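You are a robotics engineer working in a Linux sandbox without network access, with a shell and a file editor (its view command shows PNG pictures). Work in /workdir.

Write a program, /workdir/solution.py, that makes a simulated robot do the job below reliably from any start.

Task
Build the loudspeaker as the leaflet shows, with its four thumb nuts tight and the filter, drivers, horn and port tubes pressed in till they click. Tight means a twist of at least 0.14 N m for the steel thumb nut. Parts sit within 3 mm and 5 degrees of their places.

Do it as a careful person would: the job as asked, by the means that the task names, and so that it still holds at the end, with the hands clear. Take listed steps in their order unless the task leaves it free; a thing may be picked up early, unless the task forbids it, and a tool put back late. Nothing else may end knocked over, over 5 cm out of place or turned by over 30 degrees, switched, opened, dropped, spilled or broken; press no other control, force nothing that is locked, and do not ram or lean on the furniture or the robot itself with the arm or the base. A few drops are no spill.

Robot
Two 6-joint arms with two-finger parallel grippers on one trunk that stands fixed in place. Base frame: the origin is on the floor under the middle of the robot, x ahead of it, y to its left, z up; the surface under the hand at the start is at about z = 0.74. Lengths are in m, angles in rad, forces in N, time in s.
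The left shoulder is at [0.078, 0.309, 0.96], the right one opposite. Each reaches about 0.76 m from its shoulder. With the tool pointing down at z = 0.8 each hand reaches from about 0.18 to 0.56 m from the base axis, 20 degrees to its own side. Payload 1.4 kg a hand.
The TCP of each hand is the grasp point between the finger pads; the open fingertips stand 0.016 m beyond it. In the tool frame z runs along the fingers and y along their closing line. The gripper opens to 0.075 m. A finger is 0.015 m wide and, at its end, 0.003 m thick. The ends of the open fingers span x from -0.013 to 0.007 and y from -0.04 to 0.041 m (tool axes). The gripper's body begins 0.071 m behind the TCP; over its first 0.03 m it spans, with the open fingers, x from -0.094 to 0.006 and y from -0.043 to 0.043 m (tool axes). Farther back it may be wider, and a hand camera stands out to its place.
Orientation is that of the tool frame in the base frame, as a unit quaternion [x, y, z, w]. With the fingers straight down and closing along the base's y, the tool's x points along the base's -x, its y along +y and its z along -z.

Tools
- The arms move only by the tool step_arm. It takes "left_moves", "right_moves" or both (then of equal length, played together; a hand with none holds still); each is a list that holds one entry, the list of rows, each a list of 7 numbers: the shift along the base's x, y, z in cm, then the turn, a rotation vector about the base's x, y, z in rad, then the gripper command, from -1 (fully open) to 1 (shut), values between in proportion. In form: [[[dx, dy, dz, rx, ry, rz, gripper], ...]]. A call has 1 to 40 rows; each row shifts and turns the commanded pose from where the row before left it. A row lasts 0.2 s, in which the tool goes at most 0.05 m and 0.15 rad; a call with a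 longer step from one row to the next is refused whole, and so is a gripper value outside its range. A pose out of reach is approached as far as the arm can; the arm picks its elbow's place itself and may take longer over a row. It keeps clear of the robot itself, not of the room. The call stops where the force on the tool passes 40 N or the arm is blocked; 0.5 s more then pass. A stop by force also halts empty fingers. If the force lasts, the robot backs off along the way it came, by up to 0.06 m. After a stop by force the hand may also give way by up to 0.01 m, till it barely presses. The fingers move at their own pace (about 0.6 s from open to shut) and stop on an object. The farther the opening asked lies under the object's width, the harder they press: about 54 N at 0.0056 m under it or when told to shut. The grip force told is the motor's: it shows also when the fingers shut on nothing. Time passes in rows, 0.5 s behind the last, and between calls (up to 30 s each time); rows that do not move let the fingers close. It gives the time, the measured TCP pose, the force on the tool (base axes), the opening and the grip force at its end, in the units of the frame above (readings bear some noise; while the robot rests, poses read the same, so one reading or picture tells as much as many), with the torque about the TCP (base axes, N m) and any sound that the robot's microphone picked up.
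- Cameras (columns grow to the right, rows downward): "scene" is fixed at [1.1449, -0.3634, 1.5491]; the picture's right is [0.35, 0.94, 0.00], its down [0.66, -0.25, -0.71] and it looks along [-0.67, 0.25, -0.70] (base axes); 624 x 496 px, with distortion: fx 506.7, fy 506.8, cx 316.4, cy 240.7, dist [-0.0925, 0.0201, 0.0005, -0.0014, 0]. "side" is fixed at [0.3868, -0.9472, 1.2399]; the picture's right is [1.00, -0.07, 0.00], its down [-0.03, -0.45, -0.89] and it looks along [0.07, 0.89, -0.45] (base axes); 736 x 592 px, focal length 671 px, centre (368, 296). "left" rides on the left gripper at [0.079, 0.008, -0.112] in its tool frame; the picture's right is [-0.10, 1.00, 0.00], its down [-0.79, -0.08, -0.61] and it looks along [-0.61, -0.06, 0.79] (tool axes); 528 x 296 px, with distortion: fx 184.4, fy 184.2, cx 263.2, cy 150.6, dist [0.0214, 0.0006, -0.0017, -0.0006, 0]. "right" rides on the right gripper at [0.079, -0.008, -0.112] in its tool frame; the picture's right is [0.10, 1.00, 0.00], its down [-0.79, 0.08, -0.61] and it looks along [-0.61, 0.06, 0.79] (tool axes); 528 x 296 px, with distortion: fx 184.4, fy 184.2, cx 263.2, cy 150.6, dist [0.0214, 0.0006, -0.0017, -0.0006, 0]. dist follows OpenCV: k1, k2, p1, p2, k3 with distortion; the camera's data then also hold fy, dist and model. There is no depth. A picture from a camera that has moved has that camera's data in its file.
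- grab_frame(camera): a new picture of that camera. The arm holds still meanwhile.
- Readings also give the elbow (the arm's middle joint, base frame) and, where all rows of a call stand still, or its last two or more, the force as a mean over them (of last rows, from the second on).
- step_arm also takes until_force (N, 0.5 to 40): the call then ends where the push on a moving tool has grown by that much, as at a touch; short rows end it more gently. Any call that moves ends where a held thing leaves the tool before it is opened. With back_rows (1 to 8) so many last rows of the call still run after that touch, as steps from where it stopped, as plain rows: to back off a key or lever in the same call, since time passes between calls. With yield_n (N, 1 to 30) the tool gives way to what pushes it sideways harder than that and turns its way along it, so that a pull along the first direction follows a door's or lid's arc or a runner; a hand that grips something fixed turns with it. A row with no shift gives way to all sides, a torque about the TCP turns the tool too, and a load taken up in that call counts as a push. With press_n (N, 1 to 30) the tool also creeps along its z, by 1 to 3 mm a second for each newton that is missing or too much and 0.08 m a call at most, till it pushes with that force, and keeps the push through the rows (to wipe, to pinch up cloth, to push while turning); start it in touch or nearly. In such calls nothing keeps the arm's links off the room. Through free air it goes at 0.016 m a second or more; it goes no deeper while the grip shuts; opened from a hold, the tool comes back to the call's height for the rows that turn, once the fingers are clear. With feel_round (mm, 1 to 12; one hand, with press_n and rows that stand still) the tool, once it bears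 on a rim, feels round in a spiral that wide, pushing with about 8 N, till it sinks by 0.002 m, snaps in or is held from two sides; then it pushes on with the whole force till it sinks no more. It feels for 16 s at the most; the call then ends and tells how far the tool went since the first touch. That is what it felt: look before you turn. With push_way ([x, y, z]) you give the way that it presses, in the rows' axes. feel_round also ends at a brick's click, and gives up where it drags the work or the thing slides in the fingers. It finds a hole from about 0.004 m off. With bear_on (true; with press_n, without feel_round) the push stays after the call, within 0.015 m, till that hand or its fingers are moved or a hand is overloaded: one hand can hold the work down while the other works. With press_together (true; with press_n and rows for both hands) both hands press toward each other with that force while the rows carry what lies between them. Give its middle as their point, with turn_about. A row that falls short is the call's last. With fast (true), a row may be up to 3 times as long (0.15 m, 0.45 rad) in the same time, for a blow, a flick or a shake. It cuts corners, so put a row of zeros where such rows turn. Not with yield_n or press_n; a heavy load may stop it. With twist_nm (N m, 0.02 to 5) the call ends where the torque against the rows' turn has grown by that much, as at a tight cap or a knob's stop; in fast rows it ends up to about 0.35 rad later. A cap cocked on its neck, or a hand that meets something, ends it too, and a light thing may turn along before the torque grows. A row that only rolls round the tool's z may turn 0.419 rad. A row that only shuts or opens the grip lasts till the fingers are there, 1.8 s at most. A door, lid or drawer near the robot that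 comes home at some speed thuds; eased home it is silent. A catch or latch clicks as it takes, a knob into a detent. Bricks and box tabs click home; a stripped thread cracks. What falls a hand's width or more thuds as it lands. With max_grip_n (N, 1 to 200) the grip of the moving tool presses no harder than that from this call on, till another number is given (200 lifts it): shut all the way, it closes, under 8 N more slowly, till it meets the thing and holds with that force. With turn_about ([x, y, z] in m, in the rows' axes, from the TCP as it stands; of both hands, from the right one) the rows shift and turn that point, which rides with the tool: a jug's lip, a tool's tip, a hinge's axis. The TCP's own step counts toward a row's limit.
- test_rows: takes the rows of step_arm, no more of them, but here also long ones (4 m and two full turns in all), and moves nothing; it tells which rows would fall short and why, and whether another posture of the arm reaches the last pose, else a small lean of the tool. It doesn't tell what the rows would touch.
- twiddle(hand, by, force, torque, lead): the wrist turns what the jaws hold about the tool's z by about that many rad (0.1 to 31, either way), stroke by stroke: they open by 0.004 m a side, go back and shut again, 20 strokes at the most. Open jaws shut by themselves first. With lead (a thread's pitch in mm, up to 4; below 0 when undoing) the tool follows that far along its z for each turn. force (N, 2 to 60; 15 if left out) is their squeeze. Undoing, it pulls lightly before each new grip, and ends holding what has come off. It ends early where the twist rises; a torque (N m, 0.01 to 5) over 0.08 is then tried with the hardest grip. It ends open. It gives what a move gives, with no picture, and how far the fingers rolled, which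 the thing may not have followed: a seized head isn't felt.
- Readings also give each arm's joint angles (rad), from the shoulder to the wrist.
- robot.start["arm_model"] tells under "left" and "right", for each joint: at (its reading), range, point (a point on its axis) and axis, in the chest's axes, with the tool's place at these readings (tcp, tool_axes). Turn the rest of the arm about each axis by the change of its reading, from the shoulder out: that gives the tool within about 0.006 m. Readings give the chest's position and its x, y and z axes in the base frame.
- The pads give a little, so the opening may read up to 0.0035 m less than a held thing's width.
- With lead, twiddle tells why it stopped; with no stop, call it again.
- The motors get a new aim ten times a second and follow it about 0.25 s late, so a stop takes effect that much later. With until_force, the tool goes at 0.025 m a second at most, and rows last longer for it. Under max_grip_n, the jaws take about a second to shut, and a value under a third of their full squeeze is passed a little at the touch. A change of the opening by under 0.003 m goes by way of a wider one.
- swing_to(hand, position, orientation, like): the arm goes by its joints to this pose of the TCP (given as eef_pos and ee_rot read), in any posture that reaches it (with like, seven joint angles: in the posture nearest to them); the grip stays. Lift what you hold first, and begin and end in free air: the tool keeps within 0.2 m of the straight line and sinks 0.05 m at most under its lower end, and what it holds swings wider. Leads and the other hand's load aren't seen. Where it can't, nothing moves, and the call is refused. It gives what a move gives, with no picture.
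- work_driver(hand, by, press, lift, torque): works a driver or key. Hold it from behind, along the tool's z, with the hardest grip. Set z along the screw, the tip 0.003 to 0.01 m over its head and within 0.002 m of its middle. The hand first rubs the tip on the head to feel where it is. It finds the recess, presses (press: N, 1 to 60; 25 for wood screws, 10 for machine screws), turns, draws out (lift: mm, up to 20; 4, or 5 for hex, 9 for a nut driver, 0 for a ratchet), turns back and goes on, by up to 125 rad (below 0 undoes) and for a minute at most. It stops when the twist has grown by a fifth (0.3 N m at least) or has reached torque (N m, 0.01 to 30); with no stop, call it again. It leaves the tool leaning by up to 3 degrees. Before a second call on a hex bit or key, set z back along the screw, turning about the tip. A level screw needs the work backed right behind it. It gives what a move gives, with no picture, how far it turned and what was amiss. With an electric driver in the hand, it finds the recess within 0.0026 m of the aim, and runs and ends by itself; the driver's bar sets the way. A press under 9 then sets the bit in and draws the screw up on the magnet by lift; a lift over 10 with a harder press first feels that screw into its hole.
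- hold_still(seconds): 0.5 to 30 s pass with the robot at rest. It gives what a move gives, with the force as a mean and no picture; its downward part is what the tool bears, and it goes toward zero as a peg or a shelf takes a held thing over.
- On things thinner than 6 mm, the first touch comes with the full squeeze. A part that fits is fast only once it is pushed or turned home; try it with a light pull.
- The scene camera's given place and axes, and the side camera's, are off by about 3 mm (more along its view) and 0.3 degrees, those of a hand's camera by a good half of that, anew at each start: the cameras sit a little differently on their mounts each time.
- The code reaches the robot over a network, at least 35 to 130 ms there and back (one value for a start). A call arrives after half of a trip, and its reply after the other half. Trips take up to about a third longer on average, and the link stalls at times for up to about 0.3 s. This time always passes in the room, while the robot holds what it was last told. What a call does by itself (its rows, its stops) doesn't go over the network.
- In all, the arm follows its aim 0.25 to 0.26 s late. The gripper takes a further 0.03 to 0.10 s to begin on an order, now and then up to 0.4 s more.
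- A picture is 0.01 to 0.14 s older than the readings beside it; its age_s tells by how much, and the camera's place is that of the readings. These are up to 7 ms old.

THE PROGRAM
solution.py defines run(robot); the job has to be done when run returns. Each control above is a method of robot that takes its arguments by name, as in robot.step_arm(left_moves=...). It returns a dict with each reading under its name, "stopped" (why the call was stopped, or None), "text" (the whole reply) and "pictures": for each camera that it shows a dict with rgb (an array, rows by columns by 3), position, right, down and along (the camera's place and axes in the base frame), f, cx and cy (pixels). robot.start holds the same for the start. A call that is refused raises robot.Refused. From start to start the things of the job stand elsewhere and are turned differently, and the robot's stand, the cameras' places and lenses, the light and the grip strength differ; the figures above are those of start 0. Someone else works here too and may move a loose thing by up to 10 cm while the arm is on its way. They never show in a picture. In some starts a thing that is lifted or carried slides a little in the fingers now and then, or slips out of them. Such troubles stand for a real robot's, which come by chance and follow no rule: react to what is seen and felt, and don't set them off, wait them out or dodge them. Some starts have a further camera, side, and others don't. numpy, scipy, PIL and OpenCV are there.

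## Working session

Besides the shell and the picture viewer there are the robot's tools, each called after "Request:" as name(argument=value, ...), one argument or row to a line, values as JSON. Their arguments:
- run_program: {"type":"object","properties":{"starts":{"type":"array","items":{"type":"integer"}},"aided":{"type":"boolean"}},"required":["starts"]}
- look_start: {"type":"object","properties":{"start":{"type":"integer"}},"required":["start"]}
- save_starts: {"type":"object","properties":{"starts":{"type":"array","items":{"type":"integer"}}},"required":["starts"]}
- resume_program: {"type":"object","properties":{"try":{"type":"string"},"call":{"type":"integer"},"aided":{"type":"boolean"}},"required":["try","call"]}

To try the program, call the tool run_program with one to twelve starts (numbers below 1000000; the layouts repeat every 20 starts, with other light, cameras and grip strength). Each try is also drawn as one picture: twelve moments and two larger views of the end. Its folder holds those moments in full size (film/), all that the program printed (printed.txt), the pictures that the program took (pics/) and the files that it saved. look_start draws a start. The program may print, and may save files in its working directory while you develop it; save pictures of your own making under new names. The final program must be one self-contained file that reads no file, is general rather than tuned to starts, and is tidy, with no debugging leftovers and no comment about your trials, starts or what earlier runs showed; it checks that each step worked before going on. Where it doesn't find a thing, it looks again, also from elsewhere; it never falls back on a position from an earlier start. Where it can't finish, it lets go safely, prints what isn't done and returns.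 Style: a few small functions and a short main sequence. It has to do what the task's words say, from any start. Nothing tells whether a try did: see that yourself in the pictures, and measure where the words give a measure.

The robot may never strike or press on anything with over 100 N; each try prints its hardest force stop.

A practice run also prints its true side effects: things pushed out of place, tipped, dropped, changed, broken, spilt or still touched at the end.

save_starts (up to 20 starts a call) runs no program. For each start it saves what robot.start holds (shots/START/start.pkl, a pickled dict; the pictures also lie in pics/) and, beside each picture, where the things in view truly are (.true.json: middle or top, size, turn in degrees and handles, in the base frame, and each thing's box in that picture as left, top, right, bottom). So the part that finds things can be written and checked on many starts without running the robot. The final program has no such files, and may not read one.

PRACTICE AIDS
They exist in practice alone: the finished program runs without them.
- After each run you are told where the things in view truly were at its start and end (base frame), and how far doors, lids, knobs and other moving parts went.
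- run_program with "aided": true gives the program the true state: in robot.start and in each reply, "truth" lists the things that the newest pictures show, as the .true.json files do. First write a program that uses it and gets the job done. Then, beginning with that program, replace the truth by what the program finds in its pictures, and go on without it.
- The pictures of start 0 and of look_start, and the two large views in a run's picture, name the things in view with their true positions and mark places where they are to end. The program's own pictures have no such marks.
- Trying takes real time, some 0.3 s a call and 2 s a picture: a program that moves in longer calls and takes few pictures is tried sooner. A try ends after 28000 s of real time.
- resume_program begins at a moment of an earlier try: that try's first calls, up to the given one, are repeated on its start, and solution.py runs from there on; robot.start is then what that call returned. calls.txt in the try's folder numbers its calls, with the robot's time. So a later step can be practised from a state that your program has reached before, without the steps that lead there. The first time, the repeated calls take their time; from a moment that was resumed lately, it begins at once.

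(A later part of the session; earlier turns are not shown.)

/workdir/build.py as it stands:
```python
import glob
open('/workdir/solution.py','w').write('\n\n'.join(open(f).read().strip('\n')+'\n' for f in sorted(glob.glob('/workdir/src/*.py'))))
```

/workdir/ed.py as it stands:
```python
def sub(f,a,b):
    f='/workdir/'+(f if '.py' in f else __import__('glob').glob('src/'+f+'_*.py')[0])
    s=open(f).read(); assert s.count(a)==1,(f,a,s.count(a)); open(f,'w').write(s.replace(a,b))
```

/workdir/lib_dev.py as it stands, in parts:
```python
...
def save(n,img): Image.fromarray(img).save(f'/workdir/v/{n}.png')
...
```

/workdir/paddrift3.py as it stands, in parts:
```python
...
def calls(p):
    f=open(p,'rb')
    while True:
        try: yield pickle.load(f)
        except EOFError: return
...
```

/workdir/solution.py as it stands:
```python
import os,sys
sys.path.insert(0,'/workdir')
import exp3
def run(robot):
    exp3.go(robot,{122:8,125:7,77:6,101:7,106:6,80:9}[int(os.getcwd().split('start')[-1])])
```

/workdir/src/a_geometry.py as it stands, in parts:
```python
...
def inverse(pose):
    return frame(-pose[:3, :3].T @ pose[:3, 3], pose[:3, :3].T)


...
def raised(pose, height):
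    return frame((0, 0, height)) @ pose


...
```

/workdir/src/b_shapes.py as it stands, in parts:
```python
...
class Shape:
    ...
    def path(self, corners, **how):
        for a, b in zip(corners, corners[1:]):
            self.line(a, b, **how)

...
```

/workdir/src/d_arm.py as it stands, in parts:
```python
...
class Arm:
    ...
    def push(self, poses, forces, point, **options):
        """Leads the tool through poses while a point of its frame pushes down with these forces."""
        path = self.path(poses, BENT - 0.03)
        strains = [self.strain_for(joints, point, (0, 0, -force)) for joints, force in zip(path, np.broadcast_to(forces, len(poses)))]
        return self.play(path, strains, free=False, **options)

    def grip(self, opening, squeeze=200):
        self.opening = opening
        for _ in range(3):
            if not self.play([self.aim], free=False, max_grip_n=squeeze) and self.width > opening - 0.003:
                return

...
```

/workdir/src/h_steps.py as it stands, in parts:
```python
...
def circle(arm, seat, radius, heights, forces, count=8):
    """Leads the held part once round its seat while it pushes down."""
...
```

```bash
cd /workdir && for x in "122 321" "122 466" "106 533" "106 597" "80 279" "80 432"; do set -- $x; echo "== $1"; grep -B9 -A5 "#$2 t=.*TROUBLE" runs/036_start$1/log.txt | sed 's/\.0\b//g' | cut -c1-150; done
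```

```text
== 122
  #299 held 0.80/29 [0.6 -0 5.1 -0 -0.7 0] vs grasp [0 0 0]
TRIAL v2 #304 nut [510 107 848 1] [510 109 839 0] [510 109 839 0] [509 109 847 0] moves [0 0 0 0 0 0] [0 0 0 0 0 0] [0 0 0 0 0 0]
TRIAL v2 #307 nut [511 108 846 1] [510 109 839 0] [510 109 839 0] [509 108 842 0] moves [0 0 -1 0 0 0] [0 0 0 0 0 0] [-1 0 0 -1 0 -1]
TRIAL v2 #310 nut [508 108 846 1] [508 108 839 0] [508 108 839 0] [508 108 844 0] moves [0 0 -2 1 -1 1] [0 0 0 0 0 0] [0 0 0 0 0 0]
TRIAL v2 #313 nut [510 107 845 0] [508 108 839 0] [508 108 839 0] [510 107 851 0] moves [0 0 1 -1 1 -1] [0 0 0 0 0 0] [0 0 0 0 0 0]
  #317 look l 0.81/1042  [0 -0.5 -0 0 -0.1 0] 
  #317 held 0.75/30 [-0 0 0 0 -0.1 -0] vs grasp [-0 0 -0.1]
  #321 t=494.3 step_arm {} stopped=stopped in row 4 (left hand): the held thing left the tool; the commanded pose is now the measured one | stopped in
PRINT Trying again: the nut is not in the fingers.
#321 t=494 TROUBLE dev.Trouble: the nut is not in the fingers < check_grip < circle < trials < set_in < move_part < fit_part
  #321 let go at [-3.6 -1.1 8] T[-0.7 -0.8 6 3 0] w0 F[-0.8 0.6 0] Mz0.01
  #325 look l 0.79/666  [0.1 0.1 0.1 -0 0 0] 
  #327 look l 0.79/1093  [-0.2 -0 -0.2 -0 -0 0.1] 
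  guess 0.75 [512.8 106 830.8]
#327 t=502 FOUND nut [512.8 106 830.8] was [508.5 106.2 834.8] true [509 108 833 0]
== 122
TRIAL v3 #447 nut [512 107 846 1] [510 108 839 0] [510 108 839 0] [511 108 847 0] moves [0 0 0 0 0 0] [0 0 0 0 0 0] [0 0 0 0 0 0]
TRIAL v3 #450 nut [510 107 842 0] [510 108 839 0] [510 108 839 0] [510 108 843 0] moves [0 -1 1 -1 0 0] [0 0 0 0 0 0] [0 0 0 0 0 0]
  #454 look l 0.79/522  [-0.4 0.2 -2 0.1 0.1 -0.2] 
  #454 held 0.76/29 [-0.2 -0.1 4.3 -0.1 -2.9 0] vs grasp [0 0 0]
    #459 rub [-0.1 1.5 6.1] T[-0.7 -0.8 8 -4 2] w21 F[-11 4.4 -0.7] Mz0.03
TRIAL v1 #460 nut [511 104 850 3] [509 105 842 3] [509 107 842 2] [508 105 852 3] moves [0 0 0 0 0 0] [0 0 0 0 0 0] [0 0 0 0 0 0]
TRIAL v1 #463 nut [509 106 849 2] [510 108 839 0] [510 108 839 0] [510 107 850 1] moves [0 0 -1 0 0 0] [0 0 0 0 0 0] [0 0 0 0 0 0]
  #466 t=690.5 step_arm {} stopped=stopped in row 3 (left hand): the held thing left the tool; the commanded pose is now the measured one | stopped in
PRINT Trying again: the nut is not in the fingers.
#466 t=690 TROUBLE dev.Trouble: the nut is not in the fingers < check_grip < circle < trials < set_in < move_part < fit_part
  #466 let go at [2.3 -0.3 16.1] T[0.2 0.2 6 -4 0] w10.6 F[-9.2 3.6 -1.3] Mz-0.02
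  #470 look l 0.80/662  [-0.6 0.3 0.5 0.1 -0 0] rig 0.45/23
  #472 look l 0.80/1066  [-0.2 0.1 -0.4 0 -0 0.1] 
  guess 0.74 [514.1 107.2 830.8]
#472 t=700 FOUND nut [514.1 107.2 830.8] was [514 106.4 842.9] true [510 108 833 0]
== 106
TRIAL v1 #516 nut [507 -247 844 0] [506 -247 841 1] [506 -246 841 4] [503 -248 846 4] moves [0 0 0 0 0 0] [0 0 0 0 0 0] [0 0 0 0 0 0]
    #519 rub [-1.2 -0.9 7.5] T[0.1 0.2 6 7 0] w21.2 F[-2.9 -0.4 2.9] Mz-0.04
TRIAL v1 #520 nut [506 -251 842 4] [506 -250 842 4] [505 -249 839 0] [507 -249 845 0] moves [0 0 0 0 0 0] [1 0 0 0 0 0] [0 0 0 0 0 0]
  #524 look r 0.82/650  [0.6 0.5 -0.5 -0 -0.3 0.3] 
  #524 held 0.71/26 [0.4 -0 0.7 -0 -0.3 0] vs grasp [1.3 2.9 0.1]
TRIAL v3 #529 nut [506 -250 844 1] [505 -249 839 0] [505 -249 839 0] [506 -249 847 1] moves [0 0 0 0 0 0] [0 0 0 0 0 0] [0 0 0 0 0 0]
    #532 rub [1.7 0 7.7] T[4.1 0.2 5 0 10] w21.1 F[-7.8 -0.5 0.6] Mz0.01
  #533 t=765.2 step_arm {} stopped=stopped in row 3 (right hand): the held thing left the tool; the commanded pose is now the measured one | stopped i
PRINT Trying again: the nut is not in the fingers.
#533 t=765 TROUBLE dev.Trouble: the nut is not in the fingers < check_grip < circle < trials < set_in < move_part < fit_part
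  #533 let go at [-0.1 -0.2 17] T[2.1 0.2 6 0 0] w10.2 F[-0.4 0.6 -0.3] Mz-0.01
  #537 look r 0.78/749  [-0.2 1.3 0.6 0 -0.2 0] 
  #539 look r 0.82/670  [0.7 -0.6 -0.6 -0 -0.2 0.2] 
  guess 0.78 [496.8 -258.3 837.4]
#539 t=772 FOUND nut [496.8 -258.3 837.4] was [499.7 -256.6 844.3] true [507 -249 833 0]
== 106
TRIAL v1 #576 nut [506 -249 844 1] [506 -249 839 0] [506 -249 839 0] [508 -248 850 1] moves [0 0 -1 0 -1 0] [0 0 0 0 0 0] [0 0 0 0 0 0]
TRIAL v1 #579 nut [505 -247 842 0] [505 -249 839 0] [505 -249 839 0] [506 -248 846 0] moves [-1 0 0 0 -1 0] [0 0 0 0 0 0] [0 0 0 0 0 0]
TRIAL v1 #582 nut [505 -248 842 0] [505 -248 839 0] [505 -248 839 0] [506 -248 844 0] moves [0 0 0 0 0 0] [0 0 0 0 0 0] [0 0 0 0 0 0]
  #586 look r 0.84/633  [1.1 -0.5 -0.4 -0 -0.4 0.2] 
  #586 held 0.72/25 [1 -0 1.8 -0 -0.7 0] vs grasp [0.9 1.9 0.3]
TRIAL v3 #591 nut [507 -248 843 1] [505 -248 839 0] [505 -248 839 0] [506 -248 846 0] moves [0 0 0 0 0 0] [0 0 0 0 0 0] [0 0 0 0 0 0]
TRIAL v3 #594 nut [507 -248 844 0] [505 -248 839 0] [505 -248 839 0] [507 -248 848 1] moves [0 0 0 0 0 0] [0 0 0 0 0 0] [0 0 0 0 0 0]
  #597 t=847.2 step_arm {} stopped=stopped in row 3 (right hand): the held thing left the tool; the commanded pose is now the measured one | stopped i
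PRINT Trying again: the nut is not in the fingers.
#597 t=847 TROUBLE dev.Trouble: the nut is not in the fingers < check_grip < circle < trials < set_in < move_part < fit_part
  #597 let go at [0.9 2.1 18] T[0.1 0.2 6 0 0] w11.3 F[8.6 0.5 0.6] Mz0.00
  #601 look r 0.79/751  [0.7 0.6 0.1 -0 -0.2 0] 
  #603 look r 0.84/666  [1.2 -0.9 -0.8 -0 -0.3 0] 
  guess 0.76 [496.1 -257.7 837.3]
#603 t=854 FOUND nut [496.1 -257.7 837.3] was [501.2 -254.5 845.4] true [505 -248 833 0]
== 80
TRIAL v1 #264 nut [595 -263 847 1] [594 -262 841 1] [594 -260 841 2] [593 -260 851 2] moves [0 0 0 0 0 0] [0 0 0 0 0 0] [0 0 0 0 0 0]
    #267 rub [1.4 1.6 8] T[3.5 3 8 7 2] w20.7 F[-4.3 0.1 0.8] Mz0.06
TRIAL v1 #268 nut [593 -263 845 2] [593 -264 841 2] [594 -261 841 2] [593 -260 850 2] moves [0 0 0 0 0 0] [0 0 0 0 0 0] [0 0 0 0 0 0]
  #272 look r 0.82/271  [1.1 0 0.1 -0 -0.3 -0] 
  #272 held 0.77/24 [-0.2 -0 -0.3 -0 0.4 0] vs grasp [-0.1 -0 0]
    #277 rub [-0.9 -1.2 5.4] T[-0.2 -0.2 6 1 0] w21 F[1.5 0.2 2.6] Mz0.02
TRIAL v3 #278 nut [593 -263 844 2] [593 -263 841 8] [591 -264 839 0] [590 -264 839 0] moves [0 0 0 0 0 0] [1 0 1 0 2 -1] [-1 0 0 0 0 0]
  #279 t=475.1 step_arm {} stopped=stopped in row 2 (right hand): the held thing left the tool; the commanded pose is now the measured one | stopped i
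PRINT Trying again: the nut is not in the fingers.
#279 t=475 TROUBLE dev.Trouble: the nut is not in the fingers < check_grip < follow < move < trials < set_in < move_part < fit_part
  #279 let go at [1.3 -2.9 14.9] T[-0.2 -0.2 6 0 0] w10.6 F[2 0.9 -0.1] Mz-0.03
  #283 look r 0.83/913  [0.7 1.3 0.2 -0.1 -0.2 0.1] 
  #285 look r 0.86/250  [0.8 -0.2 0 -0 -0.2 0.1] 
  guess 0.78 [596.4 -267.2 834.5]
#285 t=483 FOUND nut [596.4 -267.2 834.5] was [598.8 -269.6 842.3] true [590 -264 833 0]
== 80
TRIAL v3 #415 nut [590 -264 845 2] [588 -265 839 0] [588 -265 839 0] [588 -265 839 0] moves [0 1 0 0 0 0] [0 0 0 0 0 0] [0 0 0 0 0 0]
  #419 look r 0.82/407  [1.6 -0.2 0.7 0 -0.4 0.1] 
  #419 held 0.67/25 [1.5 -0 1.9 -0 0.4 0] vs grasp [2 2.6 -1.6]
    #424 rub [-0.4 0.4 8.5] T[3.7 2.7 8 -6 1] w20.8 F[-4 0.3 1] Mz-0.01
TRIAL v1 #425 nut [590 -264 843 2] [589 -263 842 1] [590 -262 841 1] [591 -262 853 1] moves [0 0 0 0 0 0] [0 0 0 0 0 0] [0 0 0 0 0 0]
    #428 rub [0.5 2.2 8.2] T[4.6 3.7 7 -6 2] w20.8 F[6.9 -0.6 4.7] Mz0.01
TRIAL v1 #429 nut [592 -263 848 1] [591 -263 841 2] [591 -261 841 2] [591 -261 852 2] moves [0 0 0 0 0 0] [0 0 0 0 0 0] [0 0 0 0 0 0]
  #432 t=704.7 step_arm {} stopped=stopped in row 3 (right hand): the held thing left the tool; the commanded pose is now the measured one | stopped i
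PRINT Trying again: the nut is not in the fingers.
#432 t=704 TROUBLE dev.Trouble: the nut is not in the fingers < check_grip < circle < trials < set_in < move_part < fit_part
  #432 let go at [1.9 -3 17.2] T[-1.2 -0.3 6 -5 0] w10.7 F[-4.5 0.8 -0.3] Mz0.01
  #436 look r 0.83/908  [0.9 0.4 0.1 -0 -0.2 0] 
  #438 look r 0.86/245  [0.8 -0.2 0 0 -0.2 0.1] 
  guess 0.77 [592.7 -266.8 837.4]
#438 t=712 FOUND nut [592.7 -266.8 837.4] was [599.1 -269.8 844.6] true [589 -265 833 0]
```

```bash
cd /workdir && python3 score.py end022.txt | sed 's/.*| //'; python3 - <<'E'
from PIL import Image
import glob,os
fs=sorted(glob.glob('runs/035_start124/pics/*_*.png'),key=lambda p:int(os.path.basename(p).split('_')[0]))
print([os.path.basename(f) for f in fs[-22:]])
ims=[Image.open(f).convert('RGB').rotate(180) for f in fs[-20:-8]]
W=Image.new('RGB',(528*3,296*4))
for i,im in enumerate(ims): W.paste(im,(528*(i%3),296*(i//3)))
W.save('v/horn124.png')
E
```

```text
pads [(2.7, 1.1), (1.6, 0.6)]
pads [(-0.7, -0.9), (2.3, 1.4)]
pads [(-0.7, 0.3), (0.7, -0.6)]
pads [(0.8, 0.1), (-0.1, 0.2)]
pads [(-1.2, -0.9), (1.0, 1.1)]
pads [(3.2, -0.9), (2.0, -0.4)]
pads [(0.0, -0.2), (0.3, 0.9)]
pads [(-1.6, 0.1), (0.7, 1.3)]
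['808_right.png', '814_right.png', '816_right.png', '818_right.png', '820_right.png', '825_right.png', '827_right.png', '837_right.png', '840_left.png', '842_left.png', '849_left.png', '854_left.png', '857_right.png', '859_right.png', '864_right.png', '866_right.png', '876_right.png', '879_left.png', '881_left.png', '886_left.png', '888_left.png', '906_left.png']
```

View /workdir/v/horn124.png

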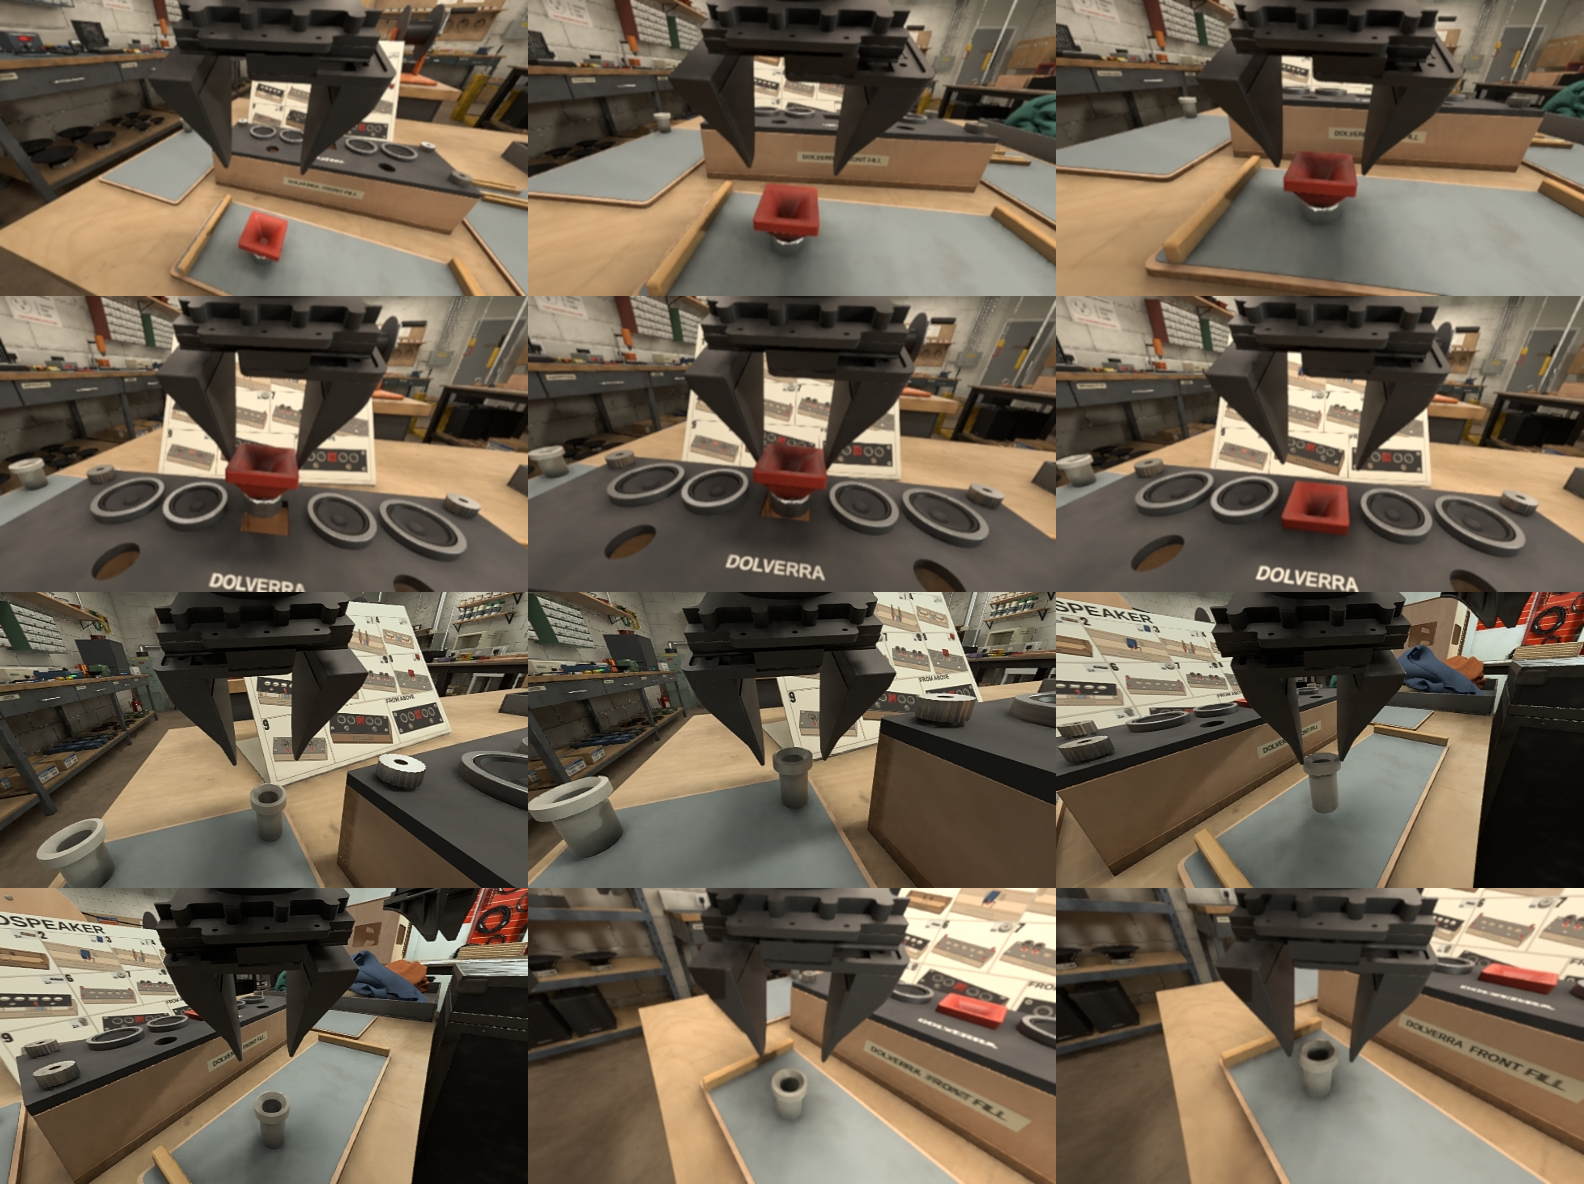

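View /workdir/start0/pics/000_scene.png

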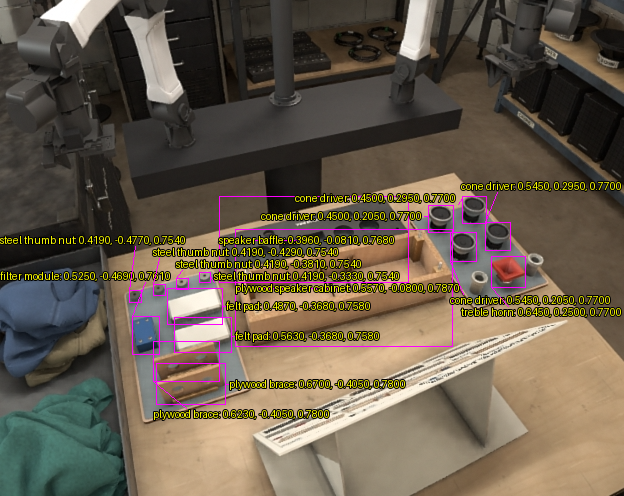

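```bash
cd /workdir && cat > sheet.py <<'E'
"""contact sheet of the hand pictures of a pure run between two call numbers"""
import sys,glob,os
from PIL import Image,ImageDraw
run,a,b=sys.argv[1],int(sys.argv[2]),int(sys.argv[3]); k=float(sys.argv[4]) if len(sys.argv)>4 else .5
num=lambda p:int(os.path.basename(p).split('_')[0])
fs=[f for f in sorted(glob.glob(f'runs/{run}/pics/*_*.png'),key=num) if a<=num(f)<=b and ('left' in f or 'right' in f)]
w,h=int(528*k),int(296*k); c=1600//w
W=Image.new('RGB',(w*c,h*((len(fs)+c-1)//c)))
for i,f in enumerate(fs):
    im=Image.open(f).convert('RGB').rotate(180).resize((w,h),Image.LANCZOS); ImageDraw.Draw(im).text((2,h-12),os.path.basename(f)[:-4],fill=(255,255,0)); W.paste(im,(w*(i%c),h*(i//c)))
W.save('v/sheet.png'); print(len(fs))
E
python3 sheet.py 035_start118 670 880
```

```text
30
```

View /workdir/v/sheet.png

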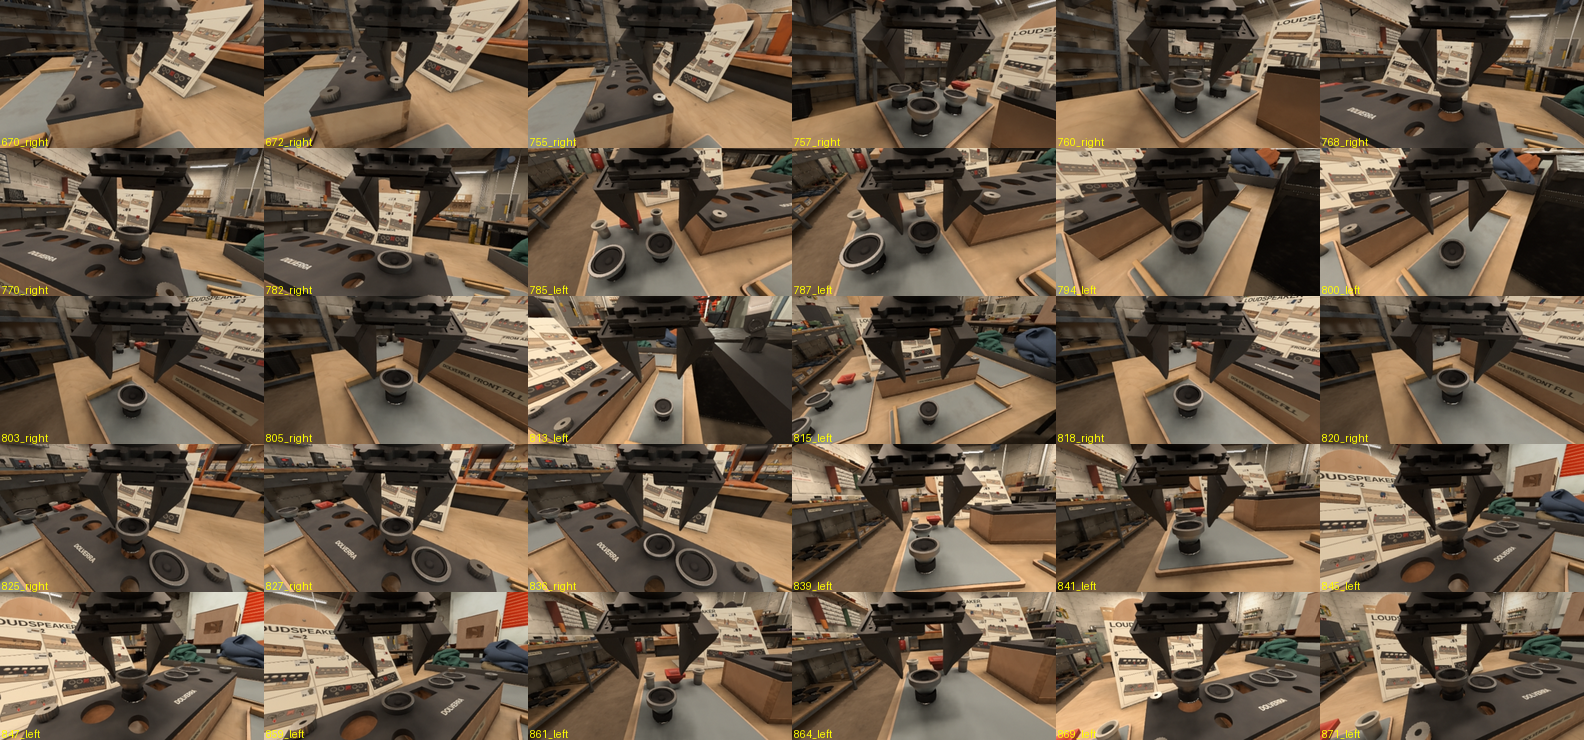

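```bash
cd /workdir && python3 - <<'E'
from ed import sub
sub('h','''        circle(arm, spots[0], 0.0005, (0.009, THREAD), (0.5, 0.5), 4)
        arm.push([raised(spot, THREAD) @ inverse(arm.hold) for spot in spots], 1, arm.hold[:3, 3])
''','''        arm.grip(0, 8)   # a nut that is held hard jolts the cabinet as it drops on, and the loose pads with it
        circle(arm, spots[0], 0.0005, (0.009, THREAD), (0.5, 0.5), 4)
        arm.push([raised(spot, THREAD) @ inverse(arm.hold) for spot in spots], 1, arm.hold[:3, 3])
        arm.grip(0)
''')
E
cat > gaps.py <<'E'
"""number of calls between pictures in the nut phases of pure runs"""
import sys,glob
for d in sorted(glob.glob(f'runs/{sys.argv[1]}_start*')):
    L=[l.split() for l in open(d+'/calls.txt')]; P=[(int(l[0]),float(l[1])) for l in L if l[3]=='grab_frame']
    print(d[5:],[(a[0],b[0]-a[0],round(b[1]-a[1])) for a,b in zip(P,P[1:]) if b[0]-a[0]>25])
E
python3 gaps.py 035; timeout 500 python3 mock.py 6 11 2>&1 | tail -12
```

```text
035_start118 [(37, 44, 54), (240, 65, 186), (331, 168, 306), (523, 79, 196), (615, 80, 229)]
035_start119 [(220, 70, 194), (317, 127, 250), (472, 66, 188), (552, 88, 211)]
035_start120 [(228, 65, 189), (321, 191, 311), (540, 79, 208), (630, 87, 222)]
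035_start121 [(230, 72, 200), (327, 27, 72), (356, 110, 259), (492, 67, 190), (572, 84, 230)]
035_start122 [(254, 65, 191), (345, 125, 268), (508, 72, 195), (592, 79, 215)]
035_start123 [(232, 65, 186), (323, 124, 254), (474, 67, 192), (553, 80, 222)]
035_start124 [(220, 77, 205), (322, 104, 250), (452, 65, 189), (529, 103, 240)]
035_start125 [(211, 67, 190), (306, 126, 257), (461, 69, 194), (543, 77, 199)]
11 nut {192: -2}
11 nut {263: -3, 269: -3, 275: -3, 281: -3, 287: -3, 293: -3, 300: -1, 304: -3, 308: -4, 312: -4, 316: -4, 320: -4, 324: -4, 380: -1, 384: -1}
11 nut {482: -2, 486: -3}
11 nut {597: -1, 601: -3, 605: -4}
11 driver {675: -4, 676: -4}
11 driver {701: -4, 702: -1}
11 driver {718: -4, 719: -3}
11 driver {734: -4, 735: -4}
11 horn {759: -4, 760: -3}
11 port {785: -4}
11 port {801: -4, 802: -4}
11 calls 805 clock 1816 least elbow 0.61
```

```bash
cd /workdir && python3 build.py && diff old/solution_035.py solution.py; cp solution.py old/solution_037.py && rm -rf old/src_037 && cp -r src old/src_037; python3 -m pyflakes solution.py 2>&1 | head
```

```text
1546a1547
>         arm.grip(0, 8)   # a nut that is held hard jolts the cabinet as it drops on, and the loose pads with it
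1548a1550
>         arm.grip(0)
python3.13: No module named pyflakes
```

Request:
run_program(
  starts=[126,127,128,129,130,131,132,133],
)

```text
start 126: the program ran to its end; ended at 1853 s after 925 calls; force stops 0; side effects: none; picture: runs/037_start126/film.png
truly, at the start (base frame, m): plywood speaker cabinet middle [0.553, -0.068, 0.787], turned -91.0 degrees; plywood brace middle [0.623, -0.405, 0.78], turned -90.0 degrees; felt pad middle [0.563, -0.368, 0.758], turned -90.0 degrees; plywood brace middle [0.67, -0.405, 0.78], turned -90.0 degrees; felt pad middle [0.487, -0.368, 0.758], turned -90.0 degrees; speaker baffle middle [0.384, -0.078, 0.768], turned -92.0 degrees; filter module middle [0.525, -0.469, 0.761], turned -90.0 degrees; steel thumb nut middle [0.419, -0.333, 0.754], turned -90.0 degrees; steel thumb nut middle [0.419, -0.381, 0.754], turned -90.0 degrees; steel thumb nut middle [0.419, -0.429, 0.754], turned -90.0 degrees; steel thumb nut middle [0.419, -0.477, 0.754], turned -90.0 degrees; cone driver middle [0.45, 0.205, 0.77], turned -90.0 degrees; cone driver middle [0.45, 0.295, 0.77], turned -90.0 degrees; cone driver middle [0.545, 0.205, 0.77], turned -90.0 degrees; cone driver middle [0.545, 0.295, 0.77], turned -90.0 degrees; treble horn middle [0.645, 0.25, 0.77], turned -90.0 degrees
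truly, at the end (base frame, m): plywood speaker cabinet middle [0.554, -0.069, 0.787], turned -91.0 degrees; plywood brace middle [0.555, -0.037, 0.784], turned -1.0 degrees; felt pad middle [0.552, -0.176, 0.762], turned 88.0 degrees; plywood brace middle [0.553, -0.101, 0.784], turned -1.0 degrees; felt pad middle [0.556, 0.037, 0.762], turned 90.0 degrees; speaker baffle middle [0.554, -0.069, 0.822], turned -91.0 degrees; filter module middle [0.554, -0.069, 0.765], turned -92.0 degrees; steel thumb nut middle [0.504, -0.249, 0.833], turned -15.0 degrees; steel thumb nut middle [0.604, 0.111, 0.833], turned -29.0 degrees; steel thumb nut middle [0.512, 0.113, 0.833], turned 33.0 degrees; steel thumb nut middle [0.596, -0.251, 0.833], turned -37.0 degrees; cone driver middle [0.568, -0.195, 0.814], turned -135.0 degrees; cone driver middle [0.572, -0.007, 0.814], turned -130.0 degrees; cone driver middle [0.569, -0.133, 0.814], turned -145.0 degrees; cone driver middle [0.573, 0.055, 0.814], turned -122.0 degrees; treble horn middle [0.57, -0.07, 0.814], turned 179.0 degrees
Trying again: the driver is not in the fingers.
The loudspeaker is built.

start 127: the program ran to its end; ended at 1682 s after 837 calls; force stops 0; side effects: none; picture: runs/037_start127/film.png
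truly, at the start (base frame, m): plywood speaker cabinet middle [0.541, -0.073, 0.787], turned -90.0 degrees; plywood brace middle [0.62, -0.407, 0.78], turned -89.0 degrees; felt pad middle [0.559, -0.372, 0.758], turned -89.0 degrees; plywood brace middle [0.667, -0.406, 0.78], turned -89.0 degrees; felt pad middle [0.483, -0.374, 0.758], turned -89.0 degrees; speaker baffle middle [0.383, -0.08, 0.768], turned -90.0 degrees; filter module middle [0.524, -0.474, 0.761], turned -89.0 degrees; steel thumb nut middle [0.414, -0.34, 0.754], turned -89.0 degrees; steel thumb nut middle [0.416, -0.388, 0.754], turned -89.0 degrees; steel thumb nut middle [0.417, -0.436, 0.754], turned -89.0 degrees; steel thumb nut middle [0.418, -0.484, 0.754], turned -89.0 degrees; cone driver middle [0.457, 0.203, 0.77], turned -91.0 degrees; cone driver middle [0.459, 0.293, 0.77], turned -91.0 degrees; cone driver middle [0.552, 0.201, 0.77], turned -91.0 degrees; cone driver middle [0.554, 0.291, 0.77], turned -91.0 degrees; treble horn middle [0.653, 0.245, 0.77], turned -91.0 degrees
truly, at the end (base frame, m): plywood speaker cabinet middle [0.541, -0.074, 0.787], turned -90.0 degrees; plywood brace middle [0.541, -0.042, 0.784], turned 0.0 degrees; plywood brace middle [0.541, -0.106, 0.784], turned 0.0 degrees; felt pad middle [0.542, 0.032, 0.762], turned 91.0 degrees; speaker baffle middle [0.542, -0.075, 0.822], turned -90.0 degrees; filter module middle [0.541, -0.074, 0.765], turned -90.0 degrees; steel thumb nut middle [0.496, -0.255, 0.833], turned -29.0 degrees; steel thumb nut middle [0.586, 0.107, 0.833], turned 10.0 degrees; steel thumb nut middle [0.494, 0.107, 0.833], turned 48.0 degrees; steel thumb nut middle [0.588, -0.255, 0.833], turned -120.0 degrees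; cone driver middle [0.558, -0.2, 0.814], turned -121.0 degrees; cone driver middle [0.558, -0.012, 0.814], turned -121.0 degrees; cone driver middle [0.558, -0.138, 0.814], turned -134.0 degrees; cone driver middle [0.557, 0.05, 0.814], turned -119.0 degrees; treble horn middle [0.558, -0.075, 0.814], turned -89.0 degrees; port tube middle [0.506, -0.169, 0.814], turned -143.0 degrees
The loudspeaker is built.

start 128: the program ran to its end; ended at 1647 s after 813 calls; force stops 0; side effects: none; picture: runs/037_start128/film.png
truly, at the start (base frame, m): plywood speaker cabinet middle [0.542, -0.073, 0.787], turned -90.0 degrees; plywood brace middle [0.623, -0.405, 0.78], turned -90.0 degrees; felt pad middle [0.563, -0.368, 0.758], turned -90.0 degrees; plywood brace middle [0.67, -0.405, 0.78], turned -90.0 degrees; felt pad middle [0.487, -0.368, 0.758], turned -90.0 degrees; speaker baffle middle [0.39, -0.076, 0.768], turned -89.0 degrees; filter module middle [0.525, -0.469, 0.761], turned -90.0 degrees; steel thumb nut middle [0.419, -0.333, 0.754], turned -90.0 degrees; steel thumb nut middle [0.419, -0.381, 0.754], turned -90.0 degrees; steel thumb nut middle [0.419, -0.429, 0.754], turned -90.0 degrees; steel thumb nut middle [0.419, -0.477, 0.754], turned -90.0 degrees; cone driver middle [0.45, 0.205, 0.77], turned -90.0 degrees; cone driver middle [0.45, 0.295, 0.77], turned -90.0 degrees; cone driver middle [0.545, 0.205, 0.77], turned -90.0 degrees; cone driver middle [0.545, 0.295, 0.77], turned -90.0 degrees; treble horn middle [0.645, 0.25, 0.77], turned -90.0 degrees
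truly, at the end (base frame, m): plywood speaker cabinet middle [0.542, -0.074, 0.787], turned -90.0 degrees; plywood brace middle [0.543, -0.042, 0.784], turned 0.0 degrees; felt pad middle [0.541, -0.181, 0.762], turned 90.0 degrees; plywood brace middle [0.542, -0.106, 0.784], turned 0.0 degrees; felt pad middle [0.544, 0.033, 0.762], turned 90.0 degrees; speaker baffle middle [0.543, -0.075, 0.822], turned -90.0 degrees; filter module middle [0.542, -0.074, 0.765], turned -90.0 degrees; steel thumb nut middle [0.496, -0.255, 0.833], turned -29.0 degrees; steel thumb nut middle [0.588, 0.107, 0.833], turned 5.0 degrees; steel thumb nut middle [0.496, 0.107, 0.833], turned 21.0 degrees; steel thumb nut middle [0.588, -0.255, 0.833], turned -47.0 degrees; cone driver middle [0.559, -0.2, 0.814], turned -120.0 degrees; cone driver middle [0.559, -0.012, 0.814], turned -121.0 degrees; cone driver middle [0.559, -0.138, 0.814], turned -136.0 degrees; cone driver middle [0.559, 0.05, 0.814], turned -120.0 degrees; treble horn middle [0.559, -0.075, 0.814], turned -90.0 degrees
The loudspeaker is built.

start 129: the program ran to its end; ended at 1655 s after 853 calls; force stops 0; side effects: none; picture: runs/037_start129/film.png
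truly, at the start (base frame, m): plywood speaker cabinet middle [0.55, -0.08, 0.787], turned -90.0 degrees; plywood brace middle [0.623, -0.405, 0.78], turned -90.0 degrees; felt pad middle [0.563, -0.368, 0.758], turned -90.0 degrees; plywood brace middle [0.67, -0.405, 0.78], turned -90.0 degrees; felt pad middle [0.487, -0.368, 0.758], turned -90.0 degrees; speaker baffle middle [0.383, -0.08, 0.768], turned -90.0 degrees; filter module middle [0.525, -0.469, 0.761], turned -90.0 degrees; steel thumb nut middle [0.419, -0.333, 0.754], turned -90.0 degrees; steel thumb nut middle [0.419, -0.381, 0.754], turned -90.0 degrees; steel thumb nut middle [0.419, -0.429, 0.754], turned -90.0 degrees; steel thumb nut middle [0.419, -0.477, 0.754], turned -90.0 degrees; cone driver middle [0.45, 0.205, 0.77], turned -90.0 degrees; cone driver middle [0.45, 0.295, 0.77], turned -90.0 degrees; cone driver middle [0.545, 0.205, 0.77], turned -90.0 degrees; cone driver middle [0.545, 0.295, 0.77], turned -90.0 degrees; treble horn middle [0.645, 0.25, 0.77], turned -90.0 degrees
truly, at the end (base frame, m): plywood speaker cabinet middle [0.548, -0.08, 0.787], turned -90.0 degrees; plywood brace middle [0.548, -0.048, 0.784], turned 0.0 degrees; felt pad middle [0.546, -0.186, 0.762], turned 89.0 degrees; plywood brace middle [0.547, -0.113, 0.784], turned 0.0 degrees; felt pad middle [0.547, 0.026, 0.762], turned 91.0 degrees; speaker baffle middle [0.549, -0.081, 0.822], turned -90.0 degrees; filter module middle [0.548, -0.08, 0.765], turned -91.0 degrees; steel thumb nut middle [0.501, -0.261, 0.833], turned -71.0 degrees; steel thumb nut middle [0.595, 0.1, 0.833], turned 6.0 degrees; steel thumb nut middle [0.503, 0.101, 0.833], turned 44.0 degrees; steel thumb nut middle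 [0.593, -0.262, 0.833], turned -49.0 degrees; cone driver middle [0.564, -0.206, 0.814], turned -122.0 degrees; cone driver middle [0.565, -0.018, 0.814], turned -130.0 degrees; cone driver middle [0.564, -0.144, 0.814], turned -135.0 degrees; cone driver middle [0.566, 0.044, 0.814], turned -121.0 degrees; treble horn middle [0.565, -0.081, 0.814], turned -90.0 degrees
The loudspeaker is built.

start 130: the program ran to its end; ended at 1728 s after 876 calls; force stops 0; side effects: none; picture: runs/037_start130/film.png
truly, at the start (base frame, m): plywood speaker cabinet middle [0.562, -0.083, 0.787], turned -82.0 degrees; plywood brace middle [0.618, -0.405, 0.78], turned -91.0 degrees; felt pad middle [0.559, -0.367, 0.758], turned -91.0 degrees; plywood brace middle [0.665, -0.405, 0.78], turned -91.0 degrees; felt pad middle [0.483, -0.366, 0.758], turned -91.0 degrees; speaker baffle middle [0.383, -0.08, 0.768], turned -90.0 degrees; filter module middle [0.52, -0.468, 0.761], turned -91.0 degrees; steel thumb nut middle [0.415, -0.33, 0.754], turned -91.0 degrees; steel thumb nut middle [0.415, -0.378, 0.754], turned -91.0 degrees; steel thumb nut middle [0.414, -0.426, 0.754], turned -91.0 degrees; steel thumb nut middle [0.414, -0.474, 0.754], turned -91.0 degrees; cone driver middle [0.467, 0.191, 0.77], turned -87.0 degrees; cone driver middle [0.463, 0.281, 0.77], turned -87.0 degrees; cone driver middle [0.562, 0.196, 0.77], turned -87.0 degrees; cone driver middle [0.558, 0.286, 0.77], turned -87.0 degrees; treble horn middle [0.66, 0.245, 0.77], turned -87.0 degrees
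truly, at the end (base frame, m): plywood speaker cabinet middle [0.562, -0.083, 0.787], turned -82.0 degrees; plywood brace middle [0.557, -0.052, 0.784], turned 8.0 degrees; felt pad middle [0.579, -0.189, 0.762], turned 98.0 degrees; plywood brace middle [0.566, -0.115, 0.784], turned 8.0 degrees; felt pad middle [0.547, 0.022, 0.762], turned 98.0 degrees; speaker baffle middle [0.563, -0.084, 0.822], turned -82.0 degrees; filter module middle [0.562, -0.083, 0.765], turned -82.0 degrees; steel thumb nut middle [0.542, -0.269, 0.833], turned -19.0 degrees; steel thumb nut middle [0.582, 0.102, 0.833], turned 5.0 degrees; steel thumb nut middle [0.491, 0.089, 0.833], turned 43.0 degrees; steel thumb nut middle [0.633, -0.256, 0.833], turned -67.0 degrees; cone driver middle [0.597, -0.205, 0.814], turned -128.0 degrees; cone driver middle [0.57, -0.019, 0.814], turned -128.0 degrees; cone driver middle [0.588, -0.144, 0.814], turned -158.0 degrees; cone driver middle [0.561, 0.042, 0.814], turned -111.0 degrees; treble horn middle [0.579, -0.082, 0.814], turned -82.0 degrees
The loudspeaker is built.

start 131: the program ran to its end; ended at 1780 s after 915 calls; force stops 0; side effects: none; picture: runs/037_start131/film.png
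truly, at the start (base frame, m): plywood speaker cabinet middle [0.554, -0.075, 0.787], turned -95.0 degrees; plywood brace middle [0.623, -0.405, 0.78], turned -90.0 degrees; felt pad middle [0.563, -0.368, 0.758], turned -90.0 degrees; plywood brace middle [0.67, -0.405, 0.78], turned -90.0 degrees; felt pad middle [0.487, -0.368, 0.758], turned -90.0 degrees; speaker baffle middle [0.38, -0.078, 0.768], turned -89.0 degrees; filter module middle [0.525, -0.469, 0.761], turned -90.0 degrees; steel thumb nut middle [0.419, -0.333, 0.754], turned -90.0 degrees; steel thumb nut middle [0.419, -0.381, 0.754], turned -90.0 degrees; steel thumb nut middle [0.419, -0.429, 0.754], turned -90.0 degrees; steel thumb nut middle [0.419, -0.477, 0.754], turned -90.0 degrees; cone driver middle [0.45, 0.205, 0.77], turned -90.0 degrees; cone driver middle [0.45, 0.295, 0.77], turned -90.0 degrees; cone driver middle [0.545, 0.205, 0.77], turned -90.0 degrees; cone driver middle [0.545, 0.295, 0.77], turned -90.0 degrees; treble horn middle [0.645, 0.25, 0.77], turned -90.0 degrees
truly, at the end (base frame, m): plywood speaker cabinet middle [0.554, -0.076, 0.787], turned -95.0 degrees; plywood brace middle [0.557, -0.044, 0.784], turned -5.0 degrees; felt pad middle [0.545, -0.181, 0.762], turned 85.0 degrees; plywood brace middle [0.551, -0.107, 0.784], turned -5.0 degrees; felt pad middle [0.564, 0.031, 0.762], turned 84.0 degrees; speaker baffle middle [0.555, -0.076, 0.822], turned -95.0 degrees; filter module middle [0.554, -0.076, 0.765], turned -96.0 degrees; steel thumb nut middle [0.492, -0.252, 0.833], turned -16.0 degrees; steel thumb nut middle [0.616, 0.101, 0.833], turned -43.0 degrees; steel thumb nut middle [0.525, 0.109, 0.833], turned 28.0 degrees; steel thumb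 nut middle [0.584, -0.26, 0.833], turned -31.0 degrees; cone driver middle [0.56, -0.202, 0.814], turned -126.0 degrees; cone driver middle [0.577, -0.015, 0.814], turned -126.0 degrees; cone driver middle [0.565, -0.141, 0.814], turned -142.0 degrees; cone driver middle [0.582, 0.047, 0.814], turned -110.0 degrees; treble horn middle [0.571, -0.078, 0.814], turned -95.0 degrees
Trying again: the driver is not in the fingers.
The loudspeaker is built.

start 132: the program ran to its end; ended at 1641 s after 810 calls; force stops 0; side effects: none; picture: runs/037_start132/film.png
truly, at the start (base frame, m): plywood speaker cabinet middle [0.547, -0.083, 0.787], turned -87.0 degrees; plywood brace middle [0.623, -0.405, 0.78], turned -90.0 degrees; felt pad middle [0.563, -0.368, 0.758], turned -90.0 degrees; plywood brace middle [0.67, -0.405, 0.78], turned -90.0 degrees; felt pad middle [0.487, -0.368, 0.758], turned -90.0 degrees; speaker baffle middle [0.383, -0.08, 0.768], turned -90.0 degrees; filter module middle [0.525, -0.469, 0.761], turned -90.0 degrees; steel thumb nut middle [0.419, -0.333, 0.754], turned -90.0 degrees; steel thumb nut middle [0.419, -0.381, 0.754], turned -90.0 degrees; steel thumb nut middle [0.419, -0.429, 0.754], turned -90.0 degrees; steel thumb nut middle [0.419, -0.477, 0.754], turned -90.0 degrees; cone driver middle [0.458, 0.195, 0.77], turned -90.0 degrees; cone driver middle [0.458, 0.285, 0.77], turned -90.0 degrees; cone driver middle [0.553, 0.194, 0.77], turned -90.0 degrees; cone driver middle [0.553, 0.284, 0.77], turned -90.0 degrees; treble horn middle [0.653, 0.238, 0.77], turned -91.0 degrees
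truly, at the end (base frame, m): plywood speaker cabinet middle [0.545, -0.083, 0.787], turned -88.0 degrees; plywood brace middle [0.544, -0.051, 0.784], turned 2.0 degrees; felt pad middle [0.55, -0.19, 0.762], turned 92.0 degrees; plywood brace middle [0.546, -0.116, 0.784], turned 2.0 degrees; felt pad middle [0.541, 0.023, 0.762], turned 92.0 degrees; speaker baffle middle [0.546, -0.084, 0.822], turned -88.0 degrees; filter module middle [0.545, -0.083, 0.765], turned -88.0 degrees; steel thumb nut middle [0.506, -0.266, 0.833], turned -30.0 degrees; steel thumb nut middle [0.585, 0.099, 0.833], turned 5.0 degrees; steel thumb nut middle [0.493, 0.096, 0.833], turned 29.0 degrees; steel thumb nut middle [0.598, -0.262, 0.833], turned -47.0 degrees; cone driver middle [0.567, -0.208, 0.814], turned -120.0 degrees; cone driver middle [0.56, -0.02, 0.814], turned -119.0 degrees; cone driver middle [0.564, -0.146, 0.814], turned -165.0 degrees; cone driver middle [0.558, 0.042, 0.814], turned -118.0 degrees; treble horn middle [0.562, -0.083, 0.814], turned -88.0 degrees
The loudspeaker is built.

start 133: the program ran to its end; ended at 1599 s after 805 calls; force stops 0; side effects: none; picture: runs/037_start133/film.png
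truly, at the start (base frame, m): plywood speaker cabinet middle [0.536, -0.074, 0.787], turned -92.0 degrees; plywood brace middle [0.623, -0.405, 0.78], turned -90.0 degrees; felt pad middle [0.563, -0.368, 0.758], turned -90.0 degrees; plywood brace middle [0.67, -0.405, 0.78], turned -90.0 degrees; felt pad middle [0.487, -0.368, 0.758], turned -90.0 degrees; speaker baffle middle [0.383, -0.08, 0.768], turned -90.0 degrees; filter module middle [0.525, -0.469, 0.761], turned -90.0 degrees; steel thumb nut middle [0.419, -0.333, 0.754], turned -90.0 degrees; steel thumb nut middle [0.419, -0.381, 0.754], turned -90.0 degrees; steel thumb nut middle [0.419, -0.429, 0.754], turned -90.0 degrees; steel thumb nut middle [0.419, -0.477, 0.754], turned -90.0 degrees; cone driver middle [0.45, 0.205, 0.77], turned -90.0 degrees; cone driver middle [0.45, 0.295, 0.77], turned -90.0 degrees; cone driver middle [0.545, 0.205, 0.77], turned -90.0 degrees; cone driver middle [0.545, 0.295, 0.77], turned -90.0 degrees; treble horn middle [0.645, 0.25, 0.77], turned -90.0 degrees
truly, at the end (base frame, m): plywood speaker cabinet middle [0.535, -0.075, 0.787], turned -92.0 degrees; plywood brace middle [0.537, -0.043, 0.784], turned -2.0 degrees; felt pad middle [0.531, -0.182, 0.762], turned 88.0 degrees; plywood brace middle [0.535, -0.107, 0.784], turned -2.0 degrees; felt pad middle [0.54, 0.03, 0.762], turned 88.0 degrees; speaker baffle middle [0.536, -0.076, 0.822], turned -92.0 degrees; filter module middle [0.535, -0.075, 0.765], turned -93.0 degrees; steel thumb nut middle [0.482, -0.254, 0.833], turned -45.0 degrees; steel thumb nut middle [0.589, 0.104, 0.833], turned 9.0 degrees; steel thumb nut middle [0.497, 0.107, 0.833], turned 46.0 degrees; steel thumb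 nut middle [0.574, -0.258, 0.833], turned -39.0 degrees; cone driver middle [0.547, -0.201, 0.814], turned -123.0 degrees; cone driver middle [0.555, -0.014, 0.814], turned -113.0 degrees; cone driver middle [0.55, -0.14, 0.814], turned -156.0 degrees; cone driver middle [0.557, 0.048, 0.814], turned -122.0 degrees; treble horn middle [0.552, -0.077, 0.814], turned -92.0 degrees
Trying again: the filter is not where it was.
The loudspeaker is built.
```

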